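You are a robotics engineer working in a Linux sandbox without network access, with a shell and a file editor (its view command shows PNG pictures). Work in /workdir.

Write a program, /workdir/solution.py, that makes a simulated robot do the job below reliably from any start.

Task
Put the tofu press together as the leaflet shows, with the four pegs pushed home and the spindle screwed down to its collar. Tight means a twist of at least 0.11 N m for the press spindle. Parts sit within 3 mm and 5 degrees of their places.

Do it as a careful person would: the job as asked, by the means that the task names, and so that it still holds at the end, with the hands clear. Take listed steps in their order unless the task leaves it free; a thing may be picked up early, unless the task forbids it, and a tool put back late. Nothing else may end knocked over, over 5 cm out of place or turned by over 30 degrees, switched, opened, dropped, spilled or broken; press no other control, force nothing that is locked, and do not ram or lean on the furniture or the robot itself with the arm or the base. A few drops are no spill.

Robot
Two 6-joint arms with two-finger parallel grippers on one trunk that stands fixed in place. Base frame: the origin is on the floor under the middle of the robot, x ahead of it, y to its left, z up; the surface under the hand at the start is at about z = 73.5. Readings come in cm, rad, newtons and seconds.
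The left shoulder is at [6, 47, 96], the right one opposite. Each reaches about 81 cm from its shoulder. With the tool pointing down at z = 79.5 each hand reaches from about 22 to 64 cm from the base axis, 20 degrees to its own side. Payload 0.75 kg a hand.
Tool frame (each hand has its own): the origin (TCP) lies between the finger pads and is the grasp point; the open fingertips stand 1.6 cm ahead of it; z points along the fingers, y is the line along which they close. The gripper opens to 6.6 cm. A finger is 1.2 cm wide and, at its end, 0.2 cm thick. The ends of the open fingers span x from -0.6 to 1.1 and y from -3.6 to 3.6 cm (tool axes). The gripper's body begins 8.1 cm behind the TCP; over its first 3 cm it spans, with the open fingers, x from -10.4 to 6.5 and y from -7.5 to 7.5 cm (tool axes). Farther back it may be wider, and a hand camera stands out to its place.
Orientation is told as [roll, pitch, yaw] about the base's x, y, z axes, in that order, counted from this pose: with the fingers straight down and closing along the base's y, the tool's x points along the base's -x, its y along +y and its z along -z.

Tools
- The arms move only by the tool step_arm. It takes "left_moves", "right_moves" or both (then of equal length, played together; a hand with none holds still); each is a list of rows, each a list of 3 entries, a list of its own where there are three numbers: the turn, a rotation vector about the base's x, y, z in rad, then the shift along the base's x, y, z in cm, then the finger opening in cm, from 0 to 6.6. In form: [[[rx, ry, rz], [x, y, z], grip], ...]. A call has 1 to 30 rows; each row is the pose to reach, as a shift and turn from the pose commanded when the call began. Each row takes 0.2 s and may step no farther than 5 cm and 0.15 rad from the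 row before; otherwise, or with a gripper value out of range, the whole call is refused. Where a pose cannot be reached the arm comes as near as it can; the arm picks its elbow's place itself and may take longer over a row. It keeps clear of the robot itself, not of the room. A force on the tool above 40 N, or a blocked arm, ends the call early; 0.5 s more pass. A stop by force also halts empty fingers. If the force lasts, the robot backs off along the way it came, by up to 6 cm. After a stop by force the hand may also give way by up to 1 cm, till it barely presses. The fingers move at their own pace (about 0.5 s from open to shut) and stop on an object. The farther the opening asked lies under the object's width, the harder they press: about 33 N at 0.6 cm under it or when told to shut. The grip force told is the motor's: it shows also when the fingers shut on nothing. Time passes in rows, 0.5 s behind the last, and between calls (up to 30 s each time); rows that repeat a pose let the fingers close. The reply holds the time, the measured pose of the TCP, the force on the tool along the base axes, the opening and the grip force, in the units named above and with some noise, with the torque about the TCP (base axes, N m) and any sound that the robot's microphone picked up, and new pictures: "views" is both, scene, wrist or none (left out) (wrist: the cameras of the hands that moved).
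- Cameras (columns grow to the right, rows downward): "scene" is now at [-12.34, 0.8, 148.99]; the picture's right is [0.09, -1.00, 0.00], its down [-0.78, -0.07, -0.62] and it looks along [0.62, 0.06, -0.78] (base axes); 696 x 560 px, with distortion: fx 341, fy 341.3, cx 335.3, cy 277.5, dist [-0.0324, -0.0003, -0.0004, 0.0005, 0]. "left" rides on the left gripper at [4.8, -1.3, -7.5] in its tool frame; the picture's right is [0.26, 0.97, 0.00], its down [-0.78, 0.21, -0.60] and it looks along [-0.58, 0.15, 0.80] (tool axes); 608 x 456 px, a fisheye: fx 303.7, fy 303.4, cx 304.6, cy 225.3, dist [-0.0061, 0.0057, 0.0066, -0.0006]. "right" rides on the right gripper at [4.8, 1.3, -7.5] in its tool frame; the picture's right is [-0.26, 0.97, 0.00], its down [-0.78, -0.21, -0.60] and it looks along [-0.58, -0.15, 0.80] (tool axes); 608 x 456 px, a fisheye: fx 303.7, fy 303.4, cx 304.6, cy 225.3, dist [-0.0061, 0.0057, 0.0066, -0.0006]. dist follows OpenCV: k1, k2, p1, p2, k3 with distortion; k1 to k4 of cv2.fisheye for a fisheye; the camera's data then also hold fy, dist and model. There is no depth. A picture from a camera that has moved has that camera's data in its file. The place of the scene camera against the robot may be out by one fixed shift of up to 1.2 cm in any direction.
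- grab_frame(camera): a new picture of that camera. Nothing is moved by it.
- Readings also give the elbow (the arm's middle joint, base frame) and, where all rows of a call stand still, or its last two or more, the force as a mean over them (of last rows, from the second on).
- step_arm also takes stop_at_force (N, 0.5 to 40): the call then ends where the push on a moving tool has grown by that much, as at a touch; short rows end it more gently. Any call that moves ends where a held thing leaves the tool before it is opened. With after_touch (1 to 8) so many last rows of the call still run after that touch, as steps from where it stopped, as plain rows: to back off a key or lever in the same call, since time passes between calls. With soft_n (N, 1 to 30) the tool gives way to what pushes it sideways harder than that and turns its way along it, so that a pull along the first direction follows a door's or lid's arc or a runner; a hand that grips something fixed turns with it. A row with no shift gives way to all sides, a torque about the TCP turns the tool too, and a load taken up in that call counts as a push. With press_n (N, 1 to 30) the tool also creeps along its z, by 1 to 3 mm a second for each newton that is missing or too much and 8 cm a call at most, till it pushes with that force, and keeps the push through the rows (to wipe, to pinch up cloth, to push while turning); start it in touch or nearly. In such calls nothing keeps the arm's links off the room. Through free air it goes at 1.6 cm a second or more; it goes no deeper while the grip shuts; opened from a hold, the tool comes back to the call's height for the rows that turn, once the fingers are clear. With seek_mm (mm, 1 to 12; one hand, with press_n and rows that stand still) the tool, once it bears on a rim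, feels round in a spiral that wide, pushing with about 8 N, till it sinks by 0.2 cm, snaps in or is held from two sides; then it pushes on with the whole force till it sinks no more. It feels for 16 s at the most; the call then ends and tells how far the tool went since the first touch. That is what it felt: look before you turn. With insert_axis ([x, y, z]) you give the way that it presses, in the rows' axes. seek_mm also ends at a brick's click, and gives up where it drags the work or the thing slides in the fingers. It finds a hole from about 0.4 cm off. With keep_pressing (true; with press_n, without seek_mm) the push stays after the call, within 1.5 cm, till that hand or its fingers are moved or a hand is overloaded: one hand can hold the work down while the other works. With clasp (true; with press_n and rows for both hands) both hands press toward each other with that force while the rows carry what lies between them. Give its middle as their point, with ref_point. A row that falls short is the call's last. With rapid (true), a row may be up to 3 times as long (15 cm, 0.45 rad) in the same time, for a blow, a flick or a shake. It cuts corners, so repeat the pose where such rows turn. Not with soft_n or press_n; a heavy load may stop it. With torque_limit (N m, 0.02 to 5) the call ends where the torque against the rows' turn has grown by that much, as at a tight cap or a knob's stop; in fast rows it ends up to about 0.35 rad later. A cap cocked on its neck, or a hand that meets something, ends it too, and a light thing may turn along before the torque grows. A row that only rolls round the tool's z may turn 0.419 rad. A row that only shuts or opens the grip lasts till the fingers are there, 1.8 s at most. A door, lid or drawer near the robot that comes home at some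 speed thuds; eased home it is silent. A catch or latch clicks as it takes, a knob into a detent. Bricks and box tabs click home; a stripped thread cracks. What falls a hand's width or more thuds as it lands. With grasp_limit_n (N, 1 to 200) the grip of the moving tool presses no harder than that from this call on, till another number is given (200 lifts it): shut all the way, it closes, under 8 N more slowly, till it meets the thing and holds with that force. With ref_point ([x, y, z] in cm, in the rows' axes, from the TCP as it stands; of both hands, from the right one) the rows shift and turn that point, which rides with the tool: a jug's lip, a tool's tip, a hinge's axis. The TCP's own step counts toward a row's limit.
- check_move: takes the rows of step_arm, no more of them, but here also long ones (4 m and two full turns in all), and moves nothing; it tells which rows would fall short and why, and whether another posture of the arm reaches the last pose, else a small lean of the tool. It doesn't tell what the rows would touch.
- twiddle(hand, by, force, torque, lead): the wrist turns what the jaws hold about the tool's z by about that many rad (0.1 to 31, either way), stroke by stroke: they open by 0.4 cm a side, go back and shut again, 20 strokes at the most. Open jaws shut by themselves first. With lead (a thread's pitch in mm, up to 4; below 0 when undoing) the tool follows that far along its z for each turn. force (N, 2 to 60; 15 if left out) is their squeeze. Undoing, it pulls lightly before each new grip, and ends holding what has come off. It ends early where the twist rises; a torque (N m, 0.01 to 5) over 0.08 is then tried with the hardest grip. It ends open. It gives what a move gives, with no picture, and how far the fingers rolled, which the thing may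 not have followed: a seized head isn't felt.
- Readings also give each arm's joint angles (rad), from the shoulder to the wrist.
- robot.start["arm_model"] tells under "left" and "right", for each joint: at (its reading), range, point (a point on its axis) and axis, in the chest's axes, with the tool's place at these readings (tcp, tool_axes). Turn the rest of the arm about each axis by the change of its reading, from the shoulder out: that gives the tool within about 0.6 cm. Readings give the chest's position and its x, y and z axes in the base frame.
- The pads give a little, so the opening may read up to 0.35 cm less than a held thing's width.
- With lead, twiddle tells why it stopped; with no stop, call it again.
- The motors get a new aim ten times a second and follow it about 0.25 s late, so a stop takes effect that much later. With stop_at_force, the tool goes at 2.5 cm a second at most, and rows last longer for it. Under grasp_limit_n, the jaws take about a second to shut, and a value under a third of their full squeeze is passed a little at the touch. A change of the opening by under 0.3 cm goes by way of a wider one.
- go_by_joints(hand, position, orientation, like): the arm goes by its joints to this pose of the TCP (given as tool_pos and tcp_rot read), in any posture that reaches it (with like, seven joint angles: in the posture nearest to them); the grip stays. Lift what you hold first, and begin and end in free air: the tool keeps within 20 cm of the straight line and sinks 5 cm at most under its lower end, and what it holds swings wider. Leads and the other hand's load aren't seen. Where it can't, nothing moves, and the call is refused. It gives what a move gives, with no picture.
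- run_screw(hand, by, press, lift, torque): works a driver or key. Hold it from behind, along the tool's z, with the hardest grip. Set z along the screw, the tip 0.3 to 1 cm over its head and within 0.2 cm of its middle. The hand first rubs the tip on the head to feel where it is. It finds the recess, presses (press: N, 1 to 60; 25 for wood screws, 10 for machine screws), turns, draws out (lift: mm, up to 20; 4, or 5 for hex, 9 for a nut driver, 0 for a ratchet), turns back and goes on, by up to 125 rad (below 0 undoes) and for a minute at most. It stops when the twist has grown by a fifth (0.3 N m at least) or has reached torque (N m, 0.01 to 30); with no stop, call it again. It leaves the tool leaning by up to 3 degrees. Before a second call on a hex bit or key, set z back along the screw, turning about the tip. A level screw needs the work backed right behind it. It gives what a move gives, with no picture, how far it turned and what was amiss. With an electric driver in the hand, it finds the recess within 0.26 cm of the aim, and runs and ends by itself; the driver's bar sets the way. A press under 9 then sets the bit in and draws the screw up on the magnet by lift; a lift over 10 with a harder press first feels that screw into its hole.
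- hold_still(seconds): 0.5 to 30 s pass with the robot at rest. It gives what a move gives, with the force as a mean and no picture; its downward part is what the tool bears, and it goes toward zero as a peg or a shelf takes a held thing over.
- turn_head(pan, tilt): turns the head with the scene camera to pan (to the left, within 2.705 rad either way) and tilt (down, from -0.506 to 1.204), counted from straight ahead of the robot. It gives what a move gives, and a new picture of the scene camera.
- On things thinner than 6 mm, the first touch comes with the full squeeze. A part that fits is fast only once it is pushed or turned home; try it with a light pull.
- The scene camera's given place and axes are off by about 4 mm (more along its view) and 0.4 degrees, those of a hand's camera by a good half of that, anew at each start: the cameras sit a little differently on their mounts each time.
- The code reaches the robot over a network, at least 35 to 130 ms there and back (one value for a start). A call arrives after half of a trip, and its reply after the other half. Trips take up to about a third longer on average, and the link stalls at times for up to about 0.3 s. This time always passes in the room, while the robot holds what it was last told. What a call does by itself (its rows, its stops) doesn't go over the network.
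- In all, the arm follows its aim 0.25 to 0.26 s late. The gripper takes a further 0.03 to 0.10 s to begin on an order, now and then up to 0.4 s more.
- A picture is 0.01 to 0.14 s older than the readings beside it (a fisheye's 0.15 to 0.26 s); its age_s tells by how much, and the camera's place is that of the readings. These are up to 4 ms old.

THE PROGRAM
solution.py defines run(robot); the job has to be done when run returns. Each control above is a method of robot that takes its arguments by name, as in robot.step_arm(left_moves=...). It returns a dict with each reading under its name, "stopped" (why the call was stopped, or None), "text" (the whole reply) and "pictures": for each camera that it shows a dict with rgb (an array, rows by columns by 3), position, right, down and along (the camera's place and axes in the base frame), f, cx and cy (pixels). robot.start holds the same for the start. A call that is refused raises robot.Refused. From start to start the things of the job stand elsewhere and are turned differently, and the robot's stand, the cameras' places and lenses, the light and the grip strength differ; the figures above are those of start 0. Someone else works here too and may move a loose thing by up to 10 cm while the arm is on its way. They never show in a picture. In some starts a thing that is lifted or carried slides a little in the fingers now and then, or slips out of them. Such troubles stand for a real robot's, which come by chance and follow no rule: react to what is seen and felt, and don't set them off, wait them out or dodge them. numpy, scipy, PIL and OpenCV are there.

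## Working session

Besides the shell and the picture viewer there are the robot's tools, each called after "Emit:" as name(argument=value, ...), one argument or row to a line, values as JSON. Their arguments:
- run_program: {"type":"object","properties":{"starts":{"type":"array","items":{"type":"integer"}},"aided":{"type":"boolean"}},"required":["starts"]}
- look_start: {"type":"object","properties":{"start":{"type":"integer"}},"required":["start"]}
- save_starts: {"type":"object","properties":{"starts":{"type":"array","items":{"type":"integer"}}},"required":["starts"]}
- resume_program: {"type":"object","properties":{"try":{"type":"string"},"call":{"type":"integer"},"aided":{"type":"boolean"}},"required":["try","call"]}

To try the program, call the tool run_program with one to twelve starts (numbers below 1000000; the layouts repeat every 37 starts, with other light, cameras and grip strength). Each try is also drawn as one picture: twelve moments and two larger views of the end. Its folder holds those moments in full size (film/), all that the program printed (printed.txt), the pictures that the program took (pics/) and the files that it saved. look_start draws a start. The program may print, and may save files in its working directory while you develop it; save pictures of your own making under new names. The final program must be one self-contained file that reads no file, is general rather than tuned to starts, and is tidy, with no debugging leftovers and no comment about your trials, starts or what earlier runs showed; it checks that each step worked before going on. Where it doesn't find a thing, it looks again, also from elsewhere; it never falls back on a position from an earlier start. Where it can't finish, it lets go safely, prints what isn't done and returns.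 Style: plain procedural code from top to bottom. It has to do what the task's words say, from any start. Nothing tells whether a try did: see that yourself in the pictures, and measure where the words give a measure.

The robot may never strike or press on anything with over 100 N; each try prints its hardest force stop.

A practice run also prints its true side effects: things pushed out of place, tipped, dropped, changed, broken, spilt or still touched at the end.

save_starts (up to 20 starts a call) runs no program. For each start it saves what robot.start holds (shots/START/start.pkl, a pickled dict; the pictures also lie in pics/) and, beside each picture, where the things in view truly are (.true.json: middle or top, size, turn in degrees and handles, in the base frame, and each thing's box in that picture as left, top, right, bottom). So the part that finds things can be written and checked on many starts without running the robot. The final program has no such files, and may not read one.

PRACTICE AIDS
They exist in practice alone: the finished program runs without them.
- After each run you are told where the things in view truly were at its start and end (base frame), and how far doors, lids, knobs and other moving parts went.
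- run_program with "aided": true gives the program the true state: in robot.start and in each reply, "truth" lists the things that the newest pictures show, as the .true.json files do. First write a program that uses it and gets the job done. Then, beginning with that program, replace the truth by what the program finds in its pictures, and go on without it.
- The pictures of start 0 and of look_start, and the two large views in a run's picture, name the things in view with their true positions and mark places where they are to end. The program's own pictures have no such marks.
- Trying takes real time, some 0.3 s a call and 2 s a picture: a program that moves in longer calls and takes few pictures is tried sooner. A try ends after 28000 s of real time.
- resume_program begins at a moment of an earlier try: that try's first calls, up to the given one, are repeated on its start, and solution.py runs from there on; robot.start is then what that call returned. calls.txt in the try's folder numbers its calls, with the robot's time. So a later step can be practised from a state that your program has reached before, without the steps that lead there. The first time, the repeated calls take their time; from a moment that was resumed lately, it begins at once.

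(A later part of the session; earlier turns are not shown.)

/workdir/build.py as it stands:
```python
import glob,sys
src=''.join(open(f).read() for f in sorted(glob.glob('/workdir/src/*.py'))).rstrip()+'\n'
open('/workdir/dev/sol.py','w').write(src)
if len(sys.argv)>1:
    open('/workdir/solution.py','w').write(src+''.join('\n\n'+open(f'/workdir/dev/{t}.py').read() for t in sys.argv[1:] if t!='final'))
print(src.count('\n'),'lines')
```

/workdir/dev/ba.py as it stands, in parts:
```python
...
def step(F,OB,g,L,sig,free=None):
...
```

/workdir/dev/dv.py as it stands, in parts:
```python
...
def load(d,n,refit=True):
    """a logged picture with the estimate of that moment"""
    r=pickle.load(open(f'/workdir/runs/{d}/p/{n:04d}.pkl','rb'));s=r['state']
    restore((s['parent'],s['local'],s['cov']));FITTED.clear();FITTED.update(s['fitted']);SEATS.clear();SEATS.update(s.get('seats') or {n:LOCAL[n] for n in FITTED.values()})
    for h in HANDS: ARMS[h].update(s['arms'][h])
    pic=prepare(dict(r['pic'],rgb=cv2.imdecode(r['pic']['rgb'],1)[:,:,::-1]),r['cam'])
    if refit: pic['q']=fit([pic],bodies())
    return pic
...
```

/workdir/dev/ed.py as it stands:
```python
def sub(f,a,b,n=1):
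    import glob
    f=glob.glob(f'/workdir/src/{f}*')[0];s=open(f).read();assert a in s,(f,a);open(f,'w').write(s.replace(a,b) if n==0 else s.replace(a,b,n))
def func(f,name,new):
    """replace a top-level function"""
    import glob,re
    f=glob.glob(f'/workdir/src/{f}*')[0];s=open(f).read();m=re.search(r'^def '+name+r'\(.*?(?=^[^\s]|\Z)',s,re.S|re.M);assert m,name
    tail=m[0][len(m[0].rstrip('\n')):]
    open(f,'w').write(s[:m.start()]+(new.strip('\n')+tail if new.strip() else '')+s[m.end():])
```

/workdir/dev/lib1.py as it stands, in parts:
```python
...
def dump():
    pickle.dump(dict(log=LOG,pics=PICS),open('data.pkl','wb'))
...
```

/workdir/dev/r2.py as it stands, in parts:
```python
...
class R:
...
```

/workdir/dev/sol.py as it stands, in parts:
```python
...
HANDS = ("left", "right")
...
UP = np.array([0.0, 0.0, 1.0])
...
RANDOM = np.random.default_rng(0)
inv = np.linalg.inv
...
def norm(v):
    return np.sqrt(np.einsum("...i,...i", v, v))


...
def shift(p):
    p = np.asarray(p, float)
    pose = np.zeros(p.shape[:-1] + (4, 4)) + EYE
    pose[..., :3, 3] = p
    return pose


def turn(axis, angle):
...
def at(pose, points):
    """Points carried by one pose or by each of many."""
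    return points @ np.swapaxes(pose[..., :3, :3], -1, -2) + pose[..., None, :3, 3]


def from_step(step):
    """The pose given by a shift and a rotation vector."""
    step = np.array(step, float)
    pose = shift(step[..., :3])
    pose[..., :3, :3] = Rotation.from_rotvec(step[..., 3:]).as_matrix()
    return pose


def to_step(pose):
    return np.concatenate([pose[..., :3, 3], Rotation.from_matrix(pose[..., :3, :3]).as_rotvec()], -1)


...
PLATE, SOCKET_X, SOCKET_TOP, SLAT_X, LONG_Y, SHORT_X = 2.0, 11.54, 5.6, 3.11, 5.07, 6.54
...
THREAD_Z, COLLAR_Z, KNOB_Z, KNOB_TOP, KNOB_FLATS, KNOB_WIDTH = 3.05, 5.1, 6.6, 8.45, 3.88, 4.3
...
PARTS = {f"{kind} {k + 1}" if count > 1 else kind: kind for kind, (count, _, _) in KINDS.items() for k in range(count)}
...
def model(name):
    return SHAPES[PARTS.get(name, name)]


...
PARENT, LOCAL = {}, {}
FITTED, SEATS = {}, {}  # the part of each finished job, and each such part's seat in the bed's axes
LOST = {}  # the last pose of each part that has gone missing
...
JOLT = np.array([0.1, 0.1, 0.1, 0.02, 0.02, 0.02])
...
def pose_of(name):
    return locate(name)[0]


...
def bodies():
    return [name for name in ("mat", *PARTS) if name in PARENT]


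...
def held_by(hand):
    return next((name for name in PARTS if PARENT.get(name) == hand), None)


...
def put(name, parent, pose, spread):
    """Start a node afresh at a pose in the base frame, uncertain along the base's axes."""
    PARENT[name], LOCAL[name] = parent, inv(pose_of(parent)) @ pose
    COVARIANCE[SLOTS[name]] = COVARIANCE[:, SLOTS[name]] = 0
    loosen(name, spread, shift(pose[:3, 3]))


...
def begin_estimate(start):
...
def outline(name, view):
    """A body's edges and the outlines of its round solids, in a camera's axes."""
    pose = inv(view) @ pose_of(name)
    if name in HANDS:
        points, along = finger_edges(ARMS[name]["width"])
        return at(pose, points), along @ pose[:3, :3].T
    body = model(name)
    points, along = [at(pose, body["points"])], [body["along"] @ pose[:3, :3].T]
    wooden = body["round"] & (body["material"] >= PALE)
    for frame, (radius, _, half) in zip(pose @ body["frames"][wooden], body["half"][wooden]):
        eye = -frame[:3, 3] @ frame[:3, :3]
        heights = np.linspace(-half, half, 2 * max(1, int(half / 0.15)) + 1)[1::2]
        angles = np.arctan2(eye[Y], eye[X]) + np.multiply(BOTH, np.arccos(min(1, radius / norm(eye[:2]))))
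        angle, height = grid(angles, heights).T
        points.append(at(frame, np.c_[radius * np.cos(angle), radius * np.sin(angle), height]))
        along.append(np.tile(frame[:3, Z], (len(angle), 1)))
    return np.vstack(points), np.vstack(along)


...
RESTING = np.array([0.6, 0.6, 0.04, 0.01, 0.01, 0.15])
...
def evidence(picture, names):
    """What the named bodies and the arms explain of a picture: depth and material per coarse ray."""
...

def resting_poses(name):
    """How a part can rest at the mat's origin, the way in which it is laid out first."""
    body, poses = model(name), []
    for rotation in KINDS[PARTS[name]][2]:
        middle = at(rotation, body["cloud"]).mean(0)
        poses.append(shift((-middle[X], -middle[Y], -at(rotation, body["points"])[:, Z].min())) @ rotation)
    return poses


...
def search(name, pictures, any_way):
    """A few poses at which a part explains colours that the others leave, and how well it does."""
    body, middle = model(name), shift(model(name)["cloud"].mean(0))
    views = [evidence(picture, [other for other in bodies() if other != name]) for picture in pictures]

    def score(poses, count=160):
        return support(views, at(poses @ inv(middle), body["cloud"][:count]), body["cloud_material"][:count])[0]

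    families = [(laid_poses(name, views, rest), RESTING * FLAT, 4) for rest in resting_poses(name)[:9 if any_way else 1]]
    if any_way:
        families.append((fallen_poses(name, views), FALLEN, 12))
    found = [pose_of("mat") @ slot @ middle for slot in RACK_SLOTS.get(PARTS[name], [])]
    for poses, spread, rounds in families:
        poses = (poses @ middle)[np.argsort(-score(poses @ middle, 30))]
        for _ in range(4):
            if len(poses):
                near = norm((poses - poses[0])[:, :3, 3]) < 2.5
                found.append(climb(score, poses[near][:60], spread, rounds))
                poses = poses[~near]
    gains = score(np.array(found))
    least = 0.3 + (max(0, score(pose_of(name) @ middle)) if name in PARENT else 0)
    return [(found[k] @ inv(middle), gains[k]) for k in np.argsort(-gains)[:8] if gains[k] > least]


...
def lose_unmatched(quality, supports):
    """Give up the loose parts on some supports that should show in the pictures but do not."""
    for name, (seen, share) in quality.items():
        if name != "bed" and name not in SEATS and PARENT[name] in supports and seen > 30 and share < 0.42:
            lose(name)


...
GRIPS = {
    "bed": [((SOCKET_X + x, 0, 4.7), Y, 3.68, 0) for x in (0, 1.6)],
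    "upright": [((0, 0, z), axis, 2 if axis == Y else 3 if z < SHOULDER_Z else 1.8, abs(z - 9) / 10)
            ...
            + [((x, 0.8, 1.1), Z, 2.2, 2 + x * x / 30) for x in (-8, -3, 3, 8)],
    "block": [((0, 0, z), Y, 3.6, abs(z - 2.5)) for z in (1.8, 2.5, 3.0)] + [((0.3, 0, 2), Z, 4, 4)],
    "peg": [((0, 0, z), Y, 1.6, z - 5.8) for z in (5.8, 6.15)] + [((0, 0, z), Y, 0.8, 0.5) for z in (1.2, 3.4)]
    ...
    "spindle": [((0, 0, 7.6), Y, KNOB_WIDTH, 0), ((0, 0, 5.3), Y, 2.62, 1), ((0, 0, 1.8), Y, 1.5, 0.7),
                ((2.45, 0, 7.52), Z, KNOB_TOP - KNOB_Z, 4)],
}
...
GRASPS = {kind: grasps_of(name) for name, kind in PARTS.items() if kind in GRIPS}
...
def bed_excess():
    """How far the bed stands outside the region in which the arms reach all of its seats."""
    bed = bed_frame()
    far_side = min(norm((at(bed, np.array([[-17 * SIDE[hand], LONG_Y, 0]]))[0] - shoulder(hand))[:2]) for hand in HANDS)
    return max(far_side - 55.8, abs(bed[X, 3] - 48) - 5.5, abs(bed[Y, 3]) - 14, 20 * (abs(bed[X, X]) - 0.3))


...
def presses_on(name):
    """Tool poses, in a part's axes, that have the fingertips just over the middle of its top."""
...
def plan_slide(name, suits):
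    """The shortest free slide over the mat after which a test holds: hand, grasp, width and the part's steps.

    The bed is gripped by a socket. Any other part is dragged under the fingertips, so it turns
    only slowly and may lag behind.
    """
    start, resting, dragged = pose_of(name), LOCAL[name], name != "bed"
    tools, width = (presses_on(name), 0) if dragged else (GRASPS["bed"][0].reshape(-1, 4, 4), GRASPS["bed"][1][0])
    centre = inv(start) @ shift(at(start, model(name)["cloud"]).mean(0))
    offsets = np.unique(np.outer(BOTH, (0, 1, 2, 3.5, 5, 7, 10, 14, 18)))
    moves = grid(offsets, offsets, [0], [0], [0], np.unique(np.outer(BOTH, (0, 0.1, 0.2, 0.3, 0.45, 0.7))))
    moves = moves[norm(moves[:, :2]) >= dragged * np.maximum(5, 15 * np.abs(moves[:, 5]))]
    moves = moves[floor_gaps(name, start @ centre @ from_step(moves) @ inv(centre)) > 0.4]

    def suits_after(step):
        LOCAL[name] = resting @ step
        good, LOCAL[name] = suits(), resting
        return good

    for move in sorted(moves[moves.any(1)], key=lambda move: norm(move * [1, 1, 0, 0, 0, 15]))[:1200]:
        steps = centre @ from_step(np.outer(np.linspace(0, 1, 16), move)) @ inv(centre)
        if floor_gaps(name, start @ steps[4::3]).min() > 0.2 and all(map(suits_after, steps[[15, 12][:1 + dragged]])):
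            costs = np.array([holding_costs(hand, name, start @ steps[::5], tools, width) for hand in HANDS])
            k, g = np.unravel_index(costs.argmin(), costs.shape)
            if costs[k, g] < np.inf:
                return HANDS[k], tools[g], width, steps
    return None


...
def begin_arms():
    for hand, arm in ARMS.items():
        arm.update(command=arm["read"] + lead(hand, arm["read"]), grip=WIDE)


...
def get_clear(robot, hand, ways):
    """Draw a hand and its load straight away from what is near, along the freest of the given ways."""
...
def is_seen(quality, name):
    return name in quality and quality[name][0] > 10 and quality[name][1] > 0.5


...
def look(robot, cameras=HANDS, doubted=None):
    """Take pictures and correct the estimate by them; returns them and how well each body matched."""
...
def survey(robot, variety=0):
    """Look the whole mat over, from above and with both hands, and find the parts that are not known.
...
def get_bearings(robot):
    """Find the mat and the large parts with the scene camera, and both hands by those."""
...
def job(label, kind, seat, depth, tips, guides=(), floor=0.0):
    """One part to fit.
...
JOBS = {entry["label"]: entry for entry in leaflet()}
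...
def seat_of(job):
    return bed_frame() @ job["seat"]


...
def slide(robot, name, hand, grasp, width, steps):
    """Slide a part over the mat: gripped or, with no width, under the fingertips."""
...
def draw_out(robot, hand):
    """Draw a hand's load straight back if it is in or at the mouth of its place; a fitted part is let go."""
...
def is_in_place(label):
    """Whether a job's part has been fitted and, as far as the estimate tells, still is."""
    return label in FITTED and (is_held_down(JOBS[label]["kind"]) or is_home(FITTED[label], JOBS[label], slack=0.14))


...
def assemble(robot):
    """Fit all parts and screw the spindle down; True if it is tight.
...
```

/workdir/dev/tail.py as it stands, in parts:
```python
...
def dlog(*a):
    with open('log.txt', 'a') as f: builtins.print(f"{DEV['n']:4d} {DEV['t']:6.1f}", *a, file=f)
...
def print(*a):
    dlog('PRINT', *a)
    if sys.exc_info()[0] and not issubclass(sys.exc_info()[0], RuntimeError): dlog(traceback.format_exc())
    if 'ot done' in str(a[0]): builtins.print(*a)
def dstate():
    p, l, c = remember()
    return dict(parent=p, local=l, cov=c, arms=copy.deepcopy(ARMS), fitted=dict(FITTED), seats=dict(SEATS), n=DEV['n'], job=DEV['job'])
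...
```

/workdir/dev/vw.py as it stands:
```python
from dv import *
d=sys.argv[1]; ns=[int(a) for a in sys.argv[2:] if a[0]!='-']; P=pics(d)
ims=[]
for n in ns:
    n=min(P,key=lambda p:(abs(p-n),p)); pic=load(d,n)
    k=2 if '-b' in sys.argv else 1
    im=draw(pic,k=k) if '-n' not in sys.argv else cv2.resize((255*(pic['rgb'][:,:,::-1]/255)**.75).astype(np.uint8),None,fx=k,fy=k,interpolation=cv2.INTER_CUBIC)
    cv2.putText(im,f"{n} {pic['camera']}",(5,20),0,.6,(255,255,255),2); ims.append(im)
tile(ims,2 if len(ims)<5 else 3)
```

```bash
cd /workdir/dev; cat > e46.py <<'E'
from ed import *
sub('50','KNOB_TOP - KNOB_Z, 4)]','KNOB_TOP - KNOB_Z, 6)]')
sub('50','[((0.3, 0, 2), Z, 4, 4)]','[((0.3, 0, 2), Z, 4, 6)]')
sub('50','''3.68, 0) for x in (0, 1.6)],''','''3.68, 0) for x in (0, 1.6)] + [((SOCKET_X, 0, 7.6), Y, 2, 0)],''')
sub('50','''    The bed is gripped by a socket. Any other part is dragged under the fingertips, so it turns
    only slowly and may lag behind.
''','''    The bed is gripped by a socket or by a pegged upright. Any other part is dragged under the
    fingertips, so it turns only slowly and may lag behind.
''')
sub('50','''    tools, width = (presses_on(name), 0) if dragged else (GRASPS["bed"][0].reshape(-1, 4, 4), GRASPS["bed"][1][0])
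''','''    tools, widths, _ = GRASPS["bed"]
    width = 0 if dragged else widths.min() if "lower right peg" in FITTED else widths.max()
    tools = presses_on(name) if dragged else tools[:, widths == width].reshape(-1, 4, 4)
''')
sub('45','''def resting_poses(name):''','''def loaded(name):
    """A part's model, its filling points taken also from the parts that ride on it."""
    riders = [other for other in bodies() if PARENT[other] == name]
    cloud = np.vstack([model(name)["cloud"]] + [at(LOCAL[other], model(other)["cloud"][:30]) for other in riders])
    materials = np.hstack([model(name)["cloud_material"]] + [model(other)["cloud_material"][:30] for other in riders])
    order = RANDOM.permutation(len(cloud))
    return dict(model(name), cloud=cloud[order], cloud_material=materials[order]) if riders else model(name)


def resting_poses(name):''')
sub('45','''    body = model(name)
    spots =''','''    body = loaded(name)
    spots =''')
sub('45','''    body, middle = model(name), shift(model(name)["cloud"].mean(0))
    views = [evidence(picture, [other for other in bodies() if other != name]) for picture in pictures]
''','''    body, middle = loaded(name), shift(model(name)["cloud"].mean(0))
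    views = [evidence(picture, [other for other in bodies() if name not in (other, PARENT[other])]) for picture in pictures]
''')
E
cp ../dev/sol.py sol_before46.py; python e46.py; cd ..; python build.py; cd dev
cat > r5.py <<'E'
"""refinding a displaced press from logged pictures"""
import sys,importlib
if sys.argv[1]=='old': sys.modules['sol']=importlib.import_module('sol_before46')
from r2 import *
class R2:
    def __init__(s,d,ns): s.p={}; [s.p.__setitem__(r['cam'],r) for r in (pickle.load(open(f'/workdir/runs/{d}/p/{n:04d}.pkl','rb')) for n in ns)]
    def grab_frame(s,camera): return R(s.p[camera]).grab_frame(camera)
rng=np.random.default_rng(0);res={}
for d in sorted(os.path.basename(p) for p in glob.glob('/workdir/runs/01[5678]_start*')):
    L=[l.split() for l in open(f'/workdir/runs/{d}/log.txt') if ' LOOK ' in l]
    L=[(int(l[0]),l[3]) for l in L if int(l[0])>500]
    pick=[x for x in L if 's' in x[1]][-1:]+[[x for x in L if x[1]=='lr'][-9:-8],[]][len(res.get('lr',[]))>9]
    for n,c in pick:
        try: load(d,n,False)
        except Exception: continue
        B=pose_of('bed');a=rng.uniform(0,7);m=rng.uniform(4,11)
        LOCAL['bed']=LOCAL['bed']@from_step([m*np.cos(a),m*np.sin(a),0,0,0,rng.normal(0,.25)])
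        r=R2(d,range(n-len(c)+1,n+1));t=time.time();sol.look(r,list(r.p));e=to_step(inv(B)@pose_of('bed'))
        res.setdefault(c,[]).append((len(FITTED),round(float(norm(e[:3])),1),round(time.time()-t)))
for c,v in res.items(): print(sys.argv[1],c,v)
E
timeout 500 python r5.py old > m1.txt 2>&1 & timeout 500 python r5.py new; wait; cat m1.txt
```

```text
2464 lines
new lr [(14, 6.0, 8), (14, 0.2, 2), (14, 9.1, 9), (14, 0.0, 1), (14, 0.0, 2), (14, 7.1, 7), (3, 0.0, 2), (14, 6.8, 3), (14, 0.0, 2), (14, 0.0, 2)]
new s [(15, 0.0, 2), (10, 0.0, 1), (11, 0.0, 1)]
new slr [(13, 0.1, 3), (13, 10.2, 3), (12, 0.1, 5), (5, 6.4, 14), (13, 5.6, 13), (15, 10.1, 2), (0, 5.0, 0)]
old lr [(14, 0.0, 3), (14, 0.2, 2), (14, 9.1, 10), (14, 4.1, 3), (14, 10.0, 11), (14, 7.1, 12), (3, 8.7, 2), (14, 6.8, 4), (14, 0.0, 3), (14, 7.7, 5)]
old s [(15, 0.1, 2), (10, 9.8, 1), (11, 0.0, 1)]
old slr [(13, 8.8, 8), (13, 10.2, 4), (12, 8.0, 3), (5, 0.0, 6), (13, 5.6, 12), (15, 10.1, 1), (0, 5.0, 0)]
```

```bash
cd /workdir/dev; cat > r6.py <<'E'
from r2 import *
exec(open('r5.py').read().split('from r2 import *')[1].split('rng=')[0])
def wrap(n):
    f=getattr(sol,n)
    def g(*a,**k):
        o=f(*a,**k)
        if 'bed' in [x for x in a if isinstance(x,str)]: print('   ',n,[(float(norm((p-B)[:3,3]).round(1)),float(x.round(2))) for p,x in o] if n=='search' else np.round(o,2),norm((pose_of('bed')-B)[:3,3]).round(1),end='')
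        return o
    setattr(sol,n,g)
for n in ('fit_from','search','find','regain'): wrap(n)
rng=np.random.default_rng(1)
for d in sorted(os.path.basename(p) for p in glob.glob('/workdir/runs/01[5678]_start*')):
    L=[l.split() for l in open(f'/workdir/runs/{d}/log.txt') if ' LOOK ' in l]
    L=[(int(l[0]),l[3]) for l in L if int(l[0])>500 and l[3]=='slr']
    for n,c in L[-1:]*2:
        load(d,n,False)
        B=pose_of('bed');a=rng.uniform(0,7);m=rng.uniform(4,11)
        LOCAL['bed']=LOCAL['bed']@from_step([m*np.cos(a),m*np.sin(a),0,0,0,rng.normal(0,.25)])
        print(d,n,end='');r=R2(d,range(n-len(c)+1,n+1));q=sol.look(r,list(r.p))[1];print(' ->',np.array(q['bed']),norm((pose_of('bed')-B)[:3,3]).round(1))
E
python r6.py
```

```text
015_start62 938    fit_from 0.32 10.9    search [(0.3, 1.4700000286102295), (0.5, 1.4700000286102295), (0.3, 1.4600000381469727), (0.8, 1.4299999475479126)] 10.9    fit_from 0.71 0.1    fit_from 0.7 0.1    fit_from 0.71 0.1    fit_from 0.7 0.1Traceback (most recent call last):
    return bound(*args, **kwds)
numpy._core._exceptions._UFuncOutputCastingError: Cannot cast ufunc 'multiply' output from dtype('float64') to dtype('bool') with casting rule 'same_kind'

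During handling of the above exception, another exception occurred:

Traceback (most recent call last):
  File "/workdir/dev/r6.py", line 19, in <module>
    print(d,n,end='');r=R2(d,range(n-len(c)+1,n+1));q=sol.look(r,list(r.p))[1];print(' ->',np.array(q['bed']),norm((pose_of('bed')-B)[:3,3]).round(1))
                                                      ~~~~~~~~^^^^^^^^^^^^^
  File "/workdir/dev/sol.py", line 1669, in look
    if regain(name, pictures):
       ~~~~~~^^^^^^^^^^^^^^^^
  File "/workdir/dev/r6.py", line 6, in g
    o=f(*a,**k)
  File "/workdir/dev/sol.py", line 1647, in regain
    return parent == "mat" and find(name, pictures, name != "bed") and is_seen(fit(pictures, [name]), name)
                               ~~~~^^^^^^^^^^^^^^^^^^^^^^^^^^^^^^^
  File "/workdir/dev/r6.py", line 7, in g
    if 'bed' in [x for x in a if isinstance(x,str)]: print('   ',n,[(float(norm((p-B)[:3,3]).round(1)),float(x.round(2))) for p,x in o] if n=='search' else np.round(o,2),norm((pose_of('bed')-B)[:3,3]).round(1),end='')
                                                                                                                                                            ~~~~~~~~^^^^^
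numpy._core._exceptions._UFuncOutputCastingError: Cannot cast ufunc 'multiply' output from dtype('float64') to dtype('bool') with casting rule 'same_kind'
```

```bash
cd /workdir/dev; sed -i 's/np.round(o,2)/round(float(o),2)/; s/float(x.round(2))/round(float(x),2)/' r6.py; python r6.py | tr -s ' '
```

```text
015_start62 938 fit_from 0.32 10.9 search [(0.3, 1.47), (0.5, 1.47), (0.3, 1.46), (0.8, 1.43)] 10.9 fit_from 0.71 0.1 fit_from 0.7 0.1 fit_from 0.71 0.1 fit_from 0.7 0.1 find 1.0 0.1 regain 1.0 0.1 -> [163.871 0.718] 0.1
015_start62 938 fit_from 0.27 4.3 search [(0.5, 1.51), (0.6, 1.5), (0.8, 1.5), (2.7, 1.36)] 4.3 fit_from 0.71 0.1 fit_from 0.7 0.1 fit_from 0.71 0.1 fit_from 0.33 2.4 find 1.0 0.1 regain 1.0 0.1 -> [163.025 0.713] 0.1
016_start74 938 fit_from 0.34 6.1 search [(1.6, 1.7), (1.4, 1.7), (1.2, 1.69), (1.8, 1.53)] 6.1 fit_from 0.31 1.8 fit_from 0.47 0.5 fit_from 0.75 0.2 fit_from 0.35 2.0 find 1.0 0.2 regain 1.0 0.2 -> [161.675 0.722] 0.1
016_start74 938 fit_from 0.23 9.2 search [(0.7, 1.59), (0.6, 1.59), (0.5, 1.55), (1.2, 1.48)] 9.2 fit_from 0.74 0.2 fit_from 0.74 0.2 fit_from 0.74 0.1 fit_from 0.68 0.1 find 1.0 0.2 regain 1.0 0.2 -> [161.235 0.725] 0.1
016_start92 851 fit_from 0.15 9.8 search [(0.2, 1.23), (0.2, 1.22), (0.6, 1.21), (1.6, 1.13)] 9.8 fit_from 0.78 0.1 fit_from 0.77 0.1 fit_from 0.76 0.1 fit_from 0.4 1.4 find 1.0 0.1 regain 1.0 0.1 -> [109.929 0.789] 0.0
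016_start92 851 fit_from 0.31 5.2 search [(0.3, 1.19), (0.1, 1.19), (0.3, 1.18)] 5.2 fit_from 0.77 0.1 fit_from 0.77 0.1 fit_from 0.77 0.1 find 1.0 0.1 regain 1.0 0.1 -> [111.323 0.79 ] 0.0
016_start96 734 fit_from 0.24 5.8 search [(0.3, 1.1), (0.8, 1.1), (0.2, 1.09), (1.8, 0.97)] 5.8 fit_from 0.46 0.3 fit_from 0.51 0.3 fit_from 0.52 0.3 fit_from 0.25 1.7 find 1.0 0.3 regain 1.0 0.0 -> [170.651 0.756] 0.1
016_start96 734 fit_from 0.15 7.2 search [(0.8, 1.14), (0.8, 1.14), (1.7, 1.06), (2.4, 1.02)] 7.2 fit_from 0.74 0.0 fit_from 0.74 0.0 fit_from 0.3 1.7 fit_from 0.26 1.8 find 1.0 0.0 regain 1.0 0.0 -> [185.721 0.748] 0.1
017_start226 573 fit_from 0.25 9.9 search [(1.2, 0.81), (0.8, 0.79), (0.2, 0.76), (0.4, 0.74)] 9.9 fit_from 0.26 1.1 fit_from 0.3 0.7 fit_from 0.77 0.0 fit_from 0.78 0.0 find 1.0 0.0 regain 1.0 0.0 -> [330.885 0.786] 0.0
017_start226 573 fit_from 0.21 5.2 search [(1.9, 0.84), (1.8, 0.84), (2.0, 0.84), (0.3, 0.75)] 5.2 fit_from 0.25 1.7 fit_from 0.24 1.6 fit_from 0.26 1.8 fit_from 0.78 0.0 find 1.0 0.0 regain 1.0 0.0 -> [329.885 0.786] 0.0
017_start228 1129 fit_from 0.22 7.9 search [(6.4, 0.86), (6.8, 0.85), (8.6, 0.83), (7.6, 0.83)] 7.9 fit_from 0.24 6.4 fit_from 0.21 6.9 fit_from 0.29 8.6 fit_from 0.24 7.6 find 0.0 7.9 regain 0.0 7.9 -> [141.401 0.165] 8.4
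017_start228 1129 fit_from 0.32 9.6 search [(5.4, 1.01), (5.3, 1.01), (5.4, 1.0), (4.8, 0.92)] 9.6 fit_from 0.24 5.7 fit_from 0.22 5.4 fit_from 0.23 5.6 fit_from 0.21 4.9 find 0.0 9.6 regain 0.0 9.6 -> [112.29 0.269] 10.4
018_start226 836 fit_from 0.3 7.0 search [(0.3, 1.66), (0.4, 1.65), (1.4, 1.48), (1.6, 1.48)] 7.0 fit_from 0.73 0.1 fit_from 0.72 0.1 fit_from 0.71 0.1 fit_from 0.73 0.0 find 1.0 0.1 regain 1.0 0.1 -> [139.765 0.741] 0.1
018_start226 836 fit_from 0.27 8.3 search [(0.5, 1.69), (0.5, 1.68), (0.4, 1.64), (1.8, 1.39)] 8.3 fit_from 0.72 0.1 fit_from 0.72 0.1 fit_from 0.72 0.1 fit_from 0.61 0.3 find 1.0 0.1 regain 1.0 0.1 -> [139.748 0.741] 0.1
018_start237 850 -> [5.186 0.037] 9.9
018_start237 850 fit_from 0.3 10.1 search [(1.8, 0.67), (4.2, 0.6), (4.7, 0.59), (3.5, 0.51)] 10.1 fit_from 0.34 2.0 fit_from 0.21 4.3 fit_from 0.23 4.9 fit_from 0.12 3.5 find 0.0 10.1 regain 0.0 10.1 -> [57.532 0.259] 9.3
018_start239 905 -> [2.638 0.259] 8.8
018_start239 905 fit_from 0.25 9.1 search [] 9.1 find 0.0 9.1 regain 0.0 9.1 -> [35.903 0.268] 9.4
018_start263 1026 fit_from 0.29 10.6 search [(0.7, 1.37), (1.0, 1.37), (1.1, 1.36), (1.1, 1.35)] 10.6 fit_from 0.79 0.0 fit_from 0.79 0.0 fit_from 0.78 0.0 fit_from 0.78 0.0 find 1.0 0.0 regain 1.0 0.0 -> [172.6 0.795] 0.0
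018_start263 1026 fit_from 0.32 7.2 search [(0.7, 1.38), (0.7, 1.38), (0.7, 1.38), (2.3, 1.28)] 7.2 fit_from 0.78 0.0 fit_from 0.78 0.0 fit_from 0.78 0.0 fit_from 0.29 2.5 find 1.0 0.0 regain 1.0 0.0 -> [172.342 0.795] 0.0
```

```bash
cd /workdir/dev; cat > e47.py <<'E'
from ed import *
func('70','carry_on','''def recover(robot):
    """Draw both hands clear and look round; if the bed does not show, look the whole mat over."""
    for hand in HANDS:
        draw_out(robot, hand)
        get_clear(robot, hand, [UP] if held_by(hand) else [-pose_of(hand)[:3, Z], UP])
    if "bed" in PARENT:
        loose = next((name for name in bodies() if PARENT[name] == "bed" and name not in SEATS), None)
        quality = look(robot, ["scene", *HANDS], loose)[1]
        if is_seen(quality, "bed"):
            lose_unmatched(quality, ["bed"])
        else:
            survey(robot)


def carry_on(robot, step, job):
    """Repeat a step until it reports success, recovering after each setback."""
    setbacks, clear = 0, True
    for attempt in range(30):
        try:
            if not clear:
                clear = True
                recover(robot)
            if step(robot, job, setbacks + attempt // 8):
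                return True
        except (RuntimeError, LookupError, ValueError, robot.Refused) as setback:
            print(f"{job['label']}: {setback}")
            setbacks, clear = setbacks + 1, False
            if setbacks > 7:
                break
    return False
''')
E
python e47.py
cat > t1002.py <<'E'
def run(robot):
    spy = Spy(robot)
    try:
        start = dict(robot.start, pictures={h: robot.grab_frame(camera=h)['pictures'][h] for h in HANDS})
        begin_estimate(start); begin_arms()
        global find, find_in_rack
        f0, r0 = find, find_in_rack
        def find(name, pictures, *a):
            if name == 'bed':
                put('bed', 'mat', shift((43, 0, pose_of('mat')[2, 3])) @ turn(Z, -1.4), RESTING)
                for j in list(JOBS.values())[:-1]:
                    m = next(m for m in PARTS if PARTS[m] == j['kind'] and m not in SEATS)
                    put(m, 'bed', seat_of(j), JOLT / 2); FITTED[j['label']] = m; SEATS[m] = LOCAL[m]
                return f0(name, pictures)
        find_in_rack = lambda *a: False
        get_bearings(spy); find, find_in_rack = f0, r0
        LOST['spindle'] = shift((60, -5, 100)); survey(spy)
        plan = plan_slide('bed', lambda: pose_of('bed')[X, 3] < 42.5 and bed_excess() < 4); dlog('PLAN', plan is not None)
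        if plan: slide(spy, 'bed', *plan)
        print('Not done', not assemble(spy)); carry_on(spy, withdraw, dict(label='withdrawing')); print('Not done:', [l for l in JOBS if not is_in_place(l)])
    except Exception:
        dlog(traceback.format_exc()); builtins.print(traceback.format_exc()[-350:])
    pickle.dump(dstate(), open('end.pkl', 'wb'))
def fetch_early(*a): return True
E
cd ..; python build.py tail t1002
```

```text
2473 lines
```

Emit:
resume_program(
  try="019_start1002",
  call=948,
  aided=true,
)

```text
start 1002: the program ran to its end; ended at 1997 s after 370 calls; force stops 0; side effects: none; picture: runs/020_start1002/film.png
truly, at the start (base frame, cm): press bed middle [48.0, 7.5, 77.5], turned -90.0 degrees; long mould side middle [46.0, 48.5, 78.0], turned 0.0 degrees; short mould side middle [46.0, 39.5, 78.0], turned 0.0 degrees; drain slat middle [45.5, -23.1, 75.5], turned 73.0 degrees; press upright middle [31.5, -3.1, 83.5], turned 8.0 degrees; long mould side middle [46.0, 44.0, 78.0], turned 0.0 degrees; short mould side middle [46.0, 35.0, 78.0], turned 0.0 degrees; drain slat middle [31.1, -34.0, 75.5], turned 9.0 degrees; press upright middle [62.8, -32.6, 83.5], turned 167.0 degrees; locking peg middle [34.7, -12.5, 76.4], turned -90.0 degrees; locking peg middle [34.7, -17.5, 76.4], turned -90.0 degrees; locking peg middle [34.7, -22.5, 76.4], turned -90.0 degrees; locking peg middle [34.7, -27.5, 76.4], turned -90.0 degrees; press lid middle [32.3, 11.3, 77.3], turned 103.0 degrees; round pressure block middle [63.5, -10.9, 76.7], turned 20.0 degrees; press beam middle [46.0, 28.0, 75.8], turned 0.0 degrees
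truly, at the end (base frame, cm): press bed middle [42.4, 3.7, 77.5], turned -109.0 degrees; long mould side middle [47.2, 2.1, 79.7], turned 71.0 degrees; short mould side middle [44.6, 9.9, 79.7], turned 161.0 degrees; press upright middle [46.1, 14.5, 85.5], turned 71.0 degrees; long mould side middle [37.6, 5.4, 79.7], turned -110.0 degrees; short mould side middle [40.2, -2.4, 79.7], turned 161.0 degrees; press upright middle [38.5, -7.2, 85.5], turned -109.0 degrees; locking peg middle [45.4, 14.8, 78.7], turned 74.0 degrees; locking peg middle [45.5, 14.8, 92.4], turned 64.0 degrees; locking peg middle [37.9, -6.9, 78.7], turned 63.0 degrees; locking peg middle [37.9, -6.9, 92.4], turned -95.0 degrees; press lid middle [42.4, 3.8, 80.9], turned 71.0 degrees; round pressure block middle [42.4, 3.7, 84.5], turned 20.0 degrees; press beam middle [42.3, 3.7, 90.8], turned 71.0 degrees; press spindle middle [42.3, 3.7, 91.0], turned -144.0 degrees; red tea towel middle [40.9, -53.8, 76.1], its own corners [[36.4, -57.8, 74.9], [41.6, -63.3, 74.2], [48.1, -54.2, 74.2], [43.4, -42.7, 74.2]], 15% lying open
Not done False
Not done: []
```

```bash
cd /workdir/dev; W=200 ./lg 020_start1002 0 400 'PRINT|JOB|GRIP|SLID|PLAN|END|TEXT' | awk '!/GRIP/ || c++<6' | head -40; ls -la --time-style=full-iso ../runs/020_start1002/ | head -20
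```

```text
 31 1356.0 PLAN True
 60 1420.8 SLID bed right [3.38 -6.93 0.02 0. -0. -0.3] [42.44 3.63 74.74] -109.0
 60 1420.8 JOB fetch_early beam
 60 1420.8 JOB fetch_early lid
 60 1420.8 JOB fetch_early upright 1
 60 1420.8 JOB fetch_early upright 2
 60 1420.8 JOB fetch_early slat 1
 60 1420.8 JOB fetch_early slat 2
 60 1420.8 JOB fetch_early spindle
 60 1420.8 JOB fetch_early block
 60 1420.8 JOB fit_part spindle
 70 1434.9 GRIP right spindle w 1.96 1.8499999999999996 at [2.58 -1.71 7.52] z [-0.94 0.34 0.] tilt 49 off [0.12 0. -0.02 -0. 0. 0.]
 96 1478.8 TEXT heard: thud
 96 1478.8 TEXT stopped in row 1 (right hand): the held thing left the tool; the commanded pose is now the measured one
 96 1478.8 PRINT spindle: the spindle has slipped out of the right hand
 133 1539.9 GRIP right spindle w 4.08 4.3 at [0.45 -0.45 7.79] z [-0.7 0.7 0.17] tilt 23 off [0.13 -0. 0.03 -0. 0. -0.]
 172 1586.0 JOB tighten spindle
 183 1606.4 GRIP left spindle w 4.16 4.3 at [-0.07 0.04 8.27] z [-0.3 0.17 -0.94] tilt 19 off [-0.04 -0. -0.14 -0. 0. 0.]
 189 1620.2 GRIP left spindle w 4.16 4.3 at [-0.07 0.04 8.27] z [-0.3 0.17 -0.94] tilt 20 off [0.11 0. -0.08 0. 0.02 -0.]
 195 1634.2 GRIP left spindle w 4.16 4.3 at [-0.07 0.04 8.27] z [-0.3 0.17 -0.94] tilt 20 off [0.09 0. 0.03 0. 0.03 0.]
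 201 1647.0 GRIP left spindle w 4.16 4.3 at [-0.07 0.04 8.27] z [-0.3 0.17 -0.94] tilt 20 off [-0.13 0. -0.08 -0. 0.02 0.]
 243 1741.5 JOB secure_pegs securing the pegs
 285 1821.2 JOB tighten spindle
 310 1885.2 TEXT stopped in row 4 (left hand): the torque grew by the amount asked; the commanded pose is now the measured one
 317 1895.3 TEXT stopped in row 9 (left hand): the torque grew by the amount asked; the commanded pose is now the measured one
 322 1900.7 JOB secure_pegs securing the pegs
 366 1986.7 PRINT Not done False
 366 1986.7 JOB withdraw withdrawing
 368 1997.3 PRINT Not done: []
total 4288
drwxr-xr-x   5 agent agent    4096 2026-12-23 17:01:54.992596589 +0000 .
drwxr-xr-x 112 agent agent    4096 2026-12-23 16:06:36.216456609 +0000 ..
-rw-r--r--   1 agent agent 1692411 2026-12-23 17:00:14.206174693 +0000 calls.pkl
-rw-r--r--   1 agent agent   29286 1970-01-01 00:00:00.000000000 +0000 calls.txt
-rw-r--r--   1 agent agent  187733 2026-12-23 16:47:41.805224225 +0000 ck_172.pkl
-rw-r--r--   1 agent agent  187762 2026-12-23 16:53:04.353250309 +0000 ck_243.pkl
-rw-r--r--   1 agent agent  187735 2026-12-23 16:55:05.263926171 +0000 ck_285.pkl
-rw-r--r--   1 agent agent  187763 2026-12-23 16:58:07.428710085 +0000 ck_322.pkl
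-rw-r--r--   1 agent agent  187747 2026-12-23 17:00:03.601926999 +0000 ck_366.pkl
-rw-r--r--   1 agent agent  187241 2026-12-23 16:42:28.249120732 +0000 ck_60.pkl
-rw-r--r--   1 agent agent  187734 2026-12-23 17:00:14.220807584 +0000 end.pkl
drwxr-xr-x   2 agent agent    4096 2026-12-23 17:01:54.936596587 +0000 film
-rw-r--r--   1 agent agent 1139825 1970-01-01 00:00:00.000000000 +0000 film.png
-rw-r--r--   1 agent agent   31200 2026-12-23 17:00:14.216592338 +0000 log.txt
drwxr-xr-x   2 agent agent    4096 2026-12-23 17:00:03.136591871 +0000 p
drwxr-xr-x   2 agent agent   12288 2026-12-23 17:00:03.117661782 +0000 pics
-rw-r--r--   1 agent agent      28 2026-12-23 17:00:14.216592338 +0000 printed.txt
-rw-r--r--   1 agent agent  124905 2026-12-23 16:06:36.223247504 +0000 solution.py
```

```bash
cd /workdir/dev; W=170 ./lg 020_start1002 70 135 | cut -c1-200; python vw.py 020_start1002 $(ls ../runs/020_start1002/p | sed 's/.pkl//; s/^0*//' | awk '$1>70 && $1<102' | tail -6)
```

```text
 70 1434.9 GRIP right spindle w 1.96 1.8499999999999996 at [2.58 -1.71 7.52] z [-0.94 0.34 0.] tilt 49 off [0.12 0. -0.02 -0. 0. 0.]
 71 1436.0 get_clear.glide r n2 e[-0.08 -0.04 -0.33] F[16.5,15.3,-8.5] w1.86
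 72 1440.5 fit_part.travel r n18 e[-0.18 -0.06 -0.37] F[0.8,3.3,2.5] mis[0.25 0.09 7.32][0.4 -0.4 -0.3]
 73 1443.2 watch.travel l n9 e[0.03 -0.05 0.11] F[12.7,-6.9,-0.9] mis[0.26 0.14 7.26][0.6 -0.3 -0.4]
 76 1444.1 REGAIN spindle False
 76 1444.1 LOOK lr 3.3s bed:69/0.76 spindle:202/0.35 bed [-14.19 -3.79 -109.12] mis[0.13 0.12 7.33][0. 0.9 0.4]
 77 1449.2 line_up.settle r n4 e[0.16 -0.02 -0.03] F[0.1,1.5,3.0] mis[-0.17 0.06 6.13][-0. 0.2 -0.3]
 78 1450.7 line_up.settle r n4 e[0.13 0.03 0.09] F[-0.1,2.8,3.4] mis[-0.12 -0.04 5.73][-0.2 -0.1 0.2]
 79 1452.2 line_up.settle r n4 e[-0.07 -0.05 0.2] F[0.8,3.0,3.0] mis[0.08 0. 5.85][-0.2 -0. 0.1]
 80 1453.7 line_up.settle r n4 e[0.07 0.04 -0.1] F[0.2,2.4,2.6] mis[-0.09 -0.05 5.55][-0.2 0.1 -0.]
 81 1455.4 line_up.settle r n4 e[-0.07 0.01 -0.19] F[0.1,2.9,2.5] mis[0.05 -0.01 5.47][0.1 0.2 -0.1]
 84 1456.2 REGAIN spindle False
 84 1456.2 LOOK lr 3.7s bed:88/0.75 spindle:208/0.35 bed [-14.19 -3.79 -109.11] mis[0.05 0.02 5.41][0.2 0.2 -0.]
 85 1461.8 line_up.settle r n4 e[0.14 0.09 -0.21] F[-0.3,4.9,2.6] mis[-0.16 -0.05 5.45][0.1 0.1 0.]
 86 1463.6 line_up.settle r n4 e[-0.03 -0.25 0.09] F[0.1,3.2,3.2] mis[0.04 0.24 5.75][-0. 0.2 -0.2]
 87 1465.0 line_up.settle r n4 e[0.03 0.11 0.07] F[0.4,3.6,3.4] mis[-0.01 -0.11 5.7][-0.1 -0.3 -0.1]
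 88 1466.7 line_up.settle r n4 e[-0.06 0. 0.01] F[0.5,4.0,2.0] mis[0.07 -0.01 5.66][0.1 -0.1 -0.]
 91 1467.5 REGAIN spindle False
 91 1467.5 LOOK lr 3.8s bed:89/0.76 spindle:209/0.36 bed [-14.19 -3.79 -109.09] mis[0.08 -0. 5.57][0.1 -0. 0.]
 92 1472.5 place.start_in r n1 e[-0.07 0.03 0.31] F[-0.8,1.1,4.9] mis[0.01 -0.02 4.89][0.1 0.5 0.3]
 95 1473.4 REGAIN spindle False
 95 1473.4 LOOK lr 4.2s bed:64/0.74 spindle:179/0.39 bed [-14.16 -3.77 -109.25] mis[0.01 0.04 4.89][0.2 0.7 -1.4]
 96 1478.8 TEXT heard: thud
 96 1478.8 TEXT stopped in row 1 (right hand): the held thing left the tool; the commanded pose is now the measured one
 96 1478.8 PRINT spindle: the spindle has slipped out of the right hand
 97 1479.7 get_clear.glide l n1 e[0.05 -0.01 1.06] F[7.4,-4.6,-2.4] mis[0.06 0.12 4.15][0.9 0.1 -1.1]
 98 1481.0 get_clear.glide r n3 e[-0. 0. 0.08] F[4.4,21.1,-4.0] mis[0.06 0.12 4.15][0.9 0.1 -1.1]
 102 1481.9 REGAIN spindle False
 102 1481.9 LOOK slr 1.0s bed:87/0.77 spindle:234/0.12 bed [-14.17 -3.77 -109.22] mis[0.04 0.15 4.16][0.9 0.1 -1.1]
 103 1487.3 survey.travel l n16 e[0.07 -0.35 1.36] F[4.5,-2.3,6.7] w6.56
 104 1492.8 survey.travel r n24 e[0.18 0.07 0.43] F[5.2,2.8,5.9] w6.6
 106 1493.9 LOOK s 0.2s bed:31/0.78 lid:18/0.52 bed [-14.18 -3.78 -109.21] 
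 107 1496.8 look_at.travel l n9 e[0.25 0.29 0.24] F[-13.2,5.3,-5.6] w6.56
 109 1497.7 LOOK l 0.1s bed [-14.18 -3.78 -109.19] 
 110 1500.3 look_at.travel r n8 e[0.18 -0.4 0.07] F[0.8,-0.8,3.9] w6.6
 112 1501.1 LOOK r 0.1s bed:46/0.81 bed [-14.17 -3.78 -109.17] 
 113 1504.6 look_at.travel r n12 e[-0.13 0.47 -0.12] F[-10.8,0.7,1.7] w6.6
 115 1505.4 LOOK r 0.1s bed:28/0.72 bed [-14.16 -3.79 -109.13] 
 116 1509.1 look_at.travel l n13 e[0.04 -0.07 -0.03] F[-17.7,0.5,-0.1] w6.56
 118 1509.9 LOOK l 0.1s bed:109/0.81 bed [-14.17 -3.8 -109.06] 
 119 1514.3 look_at.travel l n16 e[-0.22 0.25 0.09] F[7.4,-5.4,-2.3] w6.56
 121 1515.2 LOOK l 0.1s bed:191/0.72 bed [-14.17 -3.8 -109.02] 
 122 1519.4 look_at.travel l n16 e[0.11 -0.26 -0.03] F[-1.8,10.4,1.1] w6.56
 124 1520.3 LOOK l 0.1s bed:165/0.70 bed [-14.15 -3.81 -109.08] 
 124 1520.3 SURVEY 8.1s {'mat': [56.7,7.4,74.9,1.0],'bed': [42.5,3.6,74.8,1.0],'beam': [42.5,3.6,89.9,1.0],'long side 1': [47.3,2.0,76.9,1.0],'long side 2': [37.7,5.3,76.
 125 1532.3 reach_for.travel r n14 e[-0.1 0.37 0.13] F[-11.0,-11.7,1.6] w6.6
 127 1533.1 LOOK r 0.1s bed:32/0.82 spindle:138/0.62 bed [-14.17 -3.81 -109.08] 
 128 1534.9 reach_for.settle r n4 e[0.11 -0.08 0.03] F[-13.1,-12.0,2.8] w6.6
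 129 1535.9 reach_for.glide r n2 e[-0.12 -0.09 -0.01] F[-13.4,-12.0,2.7] w6.6
 131 1536.8 LOOK r 0.1s bed:22/0.86 spindle:116/0.57 bed [-14.17 -3.81 -109.1] 
 132 1538.1 reach_for.glide r n2 e[0.01 0.11 0.08] F[-14.1,-13.4,3.4] w6.6
 133 1539.9 GRIP right spindle w 4.08 4.3 at [0.45 -0.45 7.79] z [-0.7 0.7 0.17] tilt 23 off [0.13 -0. 0.03 -0. 0. -0.]
 134 1541.2 get_clear.glide r n3 e[0.04 0. -0.11] F[-0.4,0.8,-5.0] w4.08
 135 1545.7 travel.travel l n19 e[0.05 0.01 0.18] F[4.4,-3.3,5.0] w6.56
```

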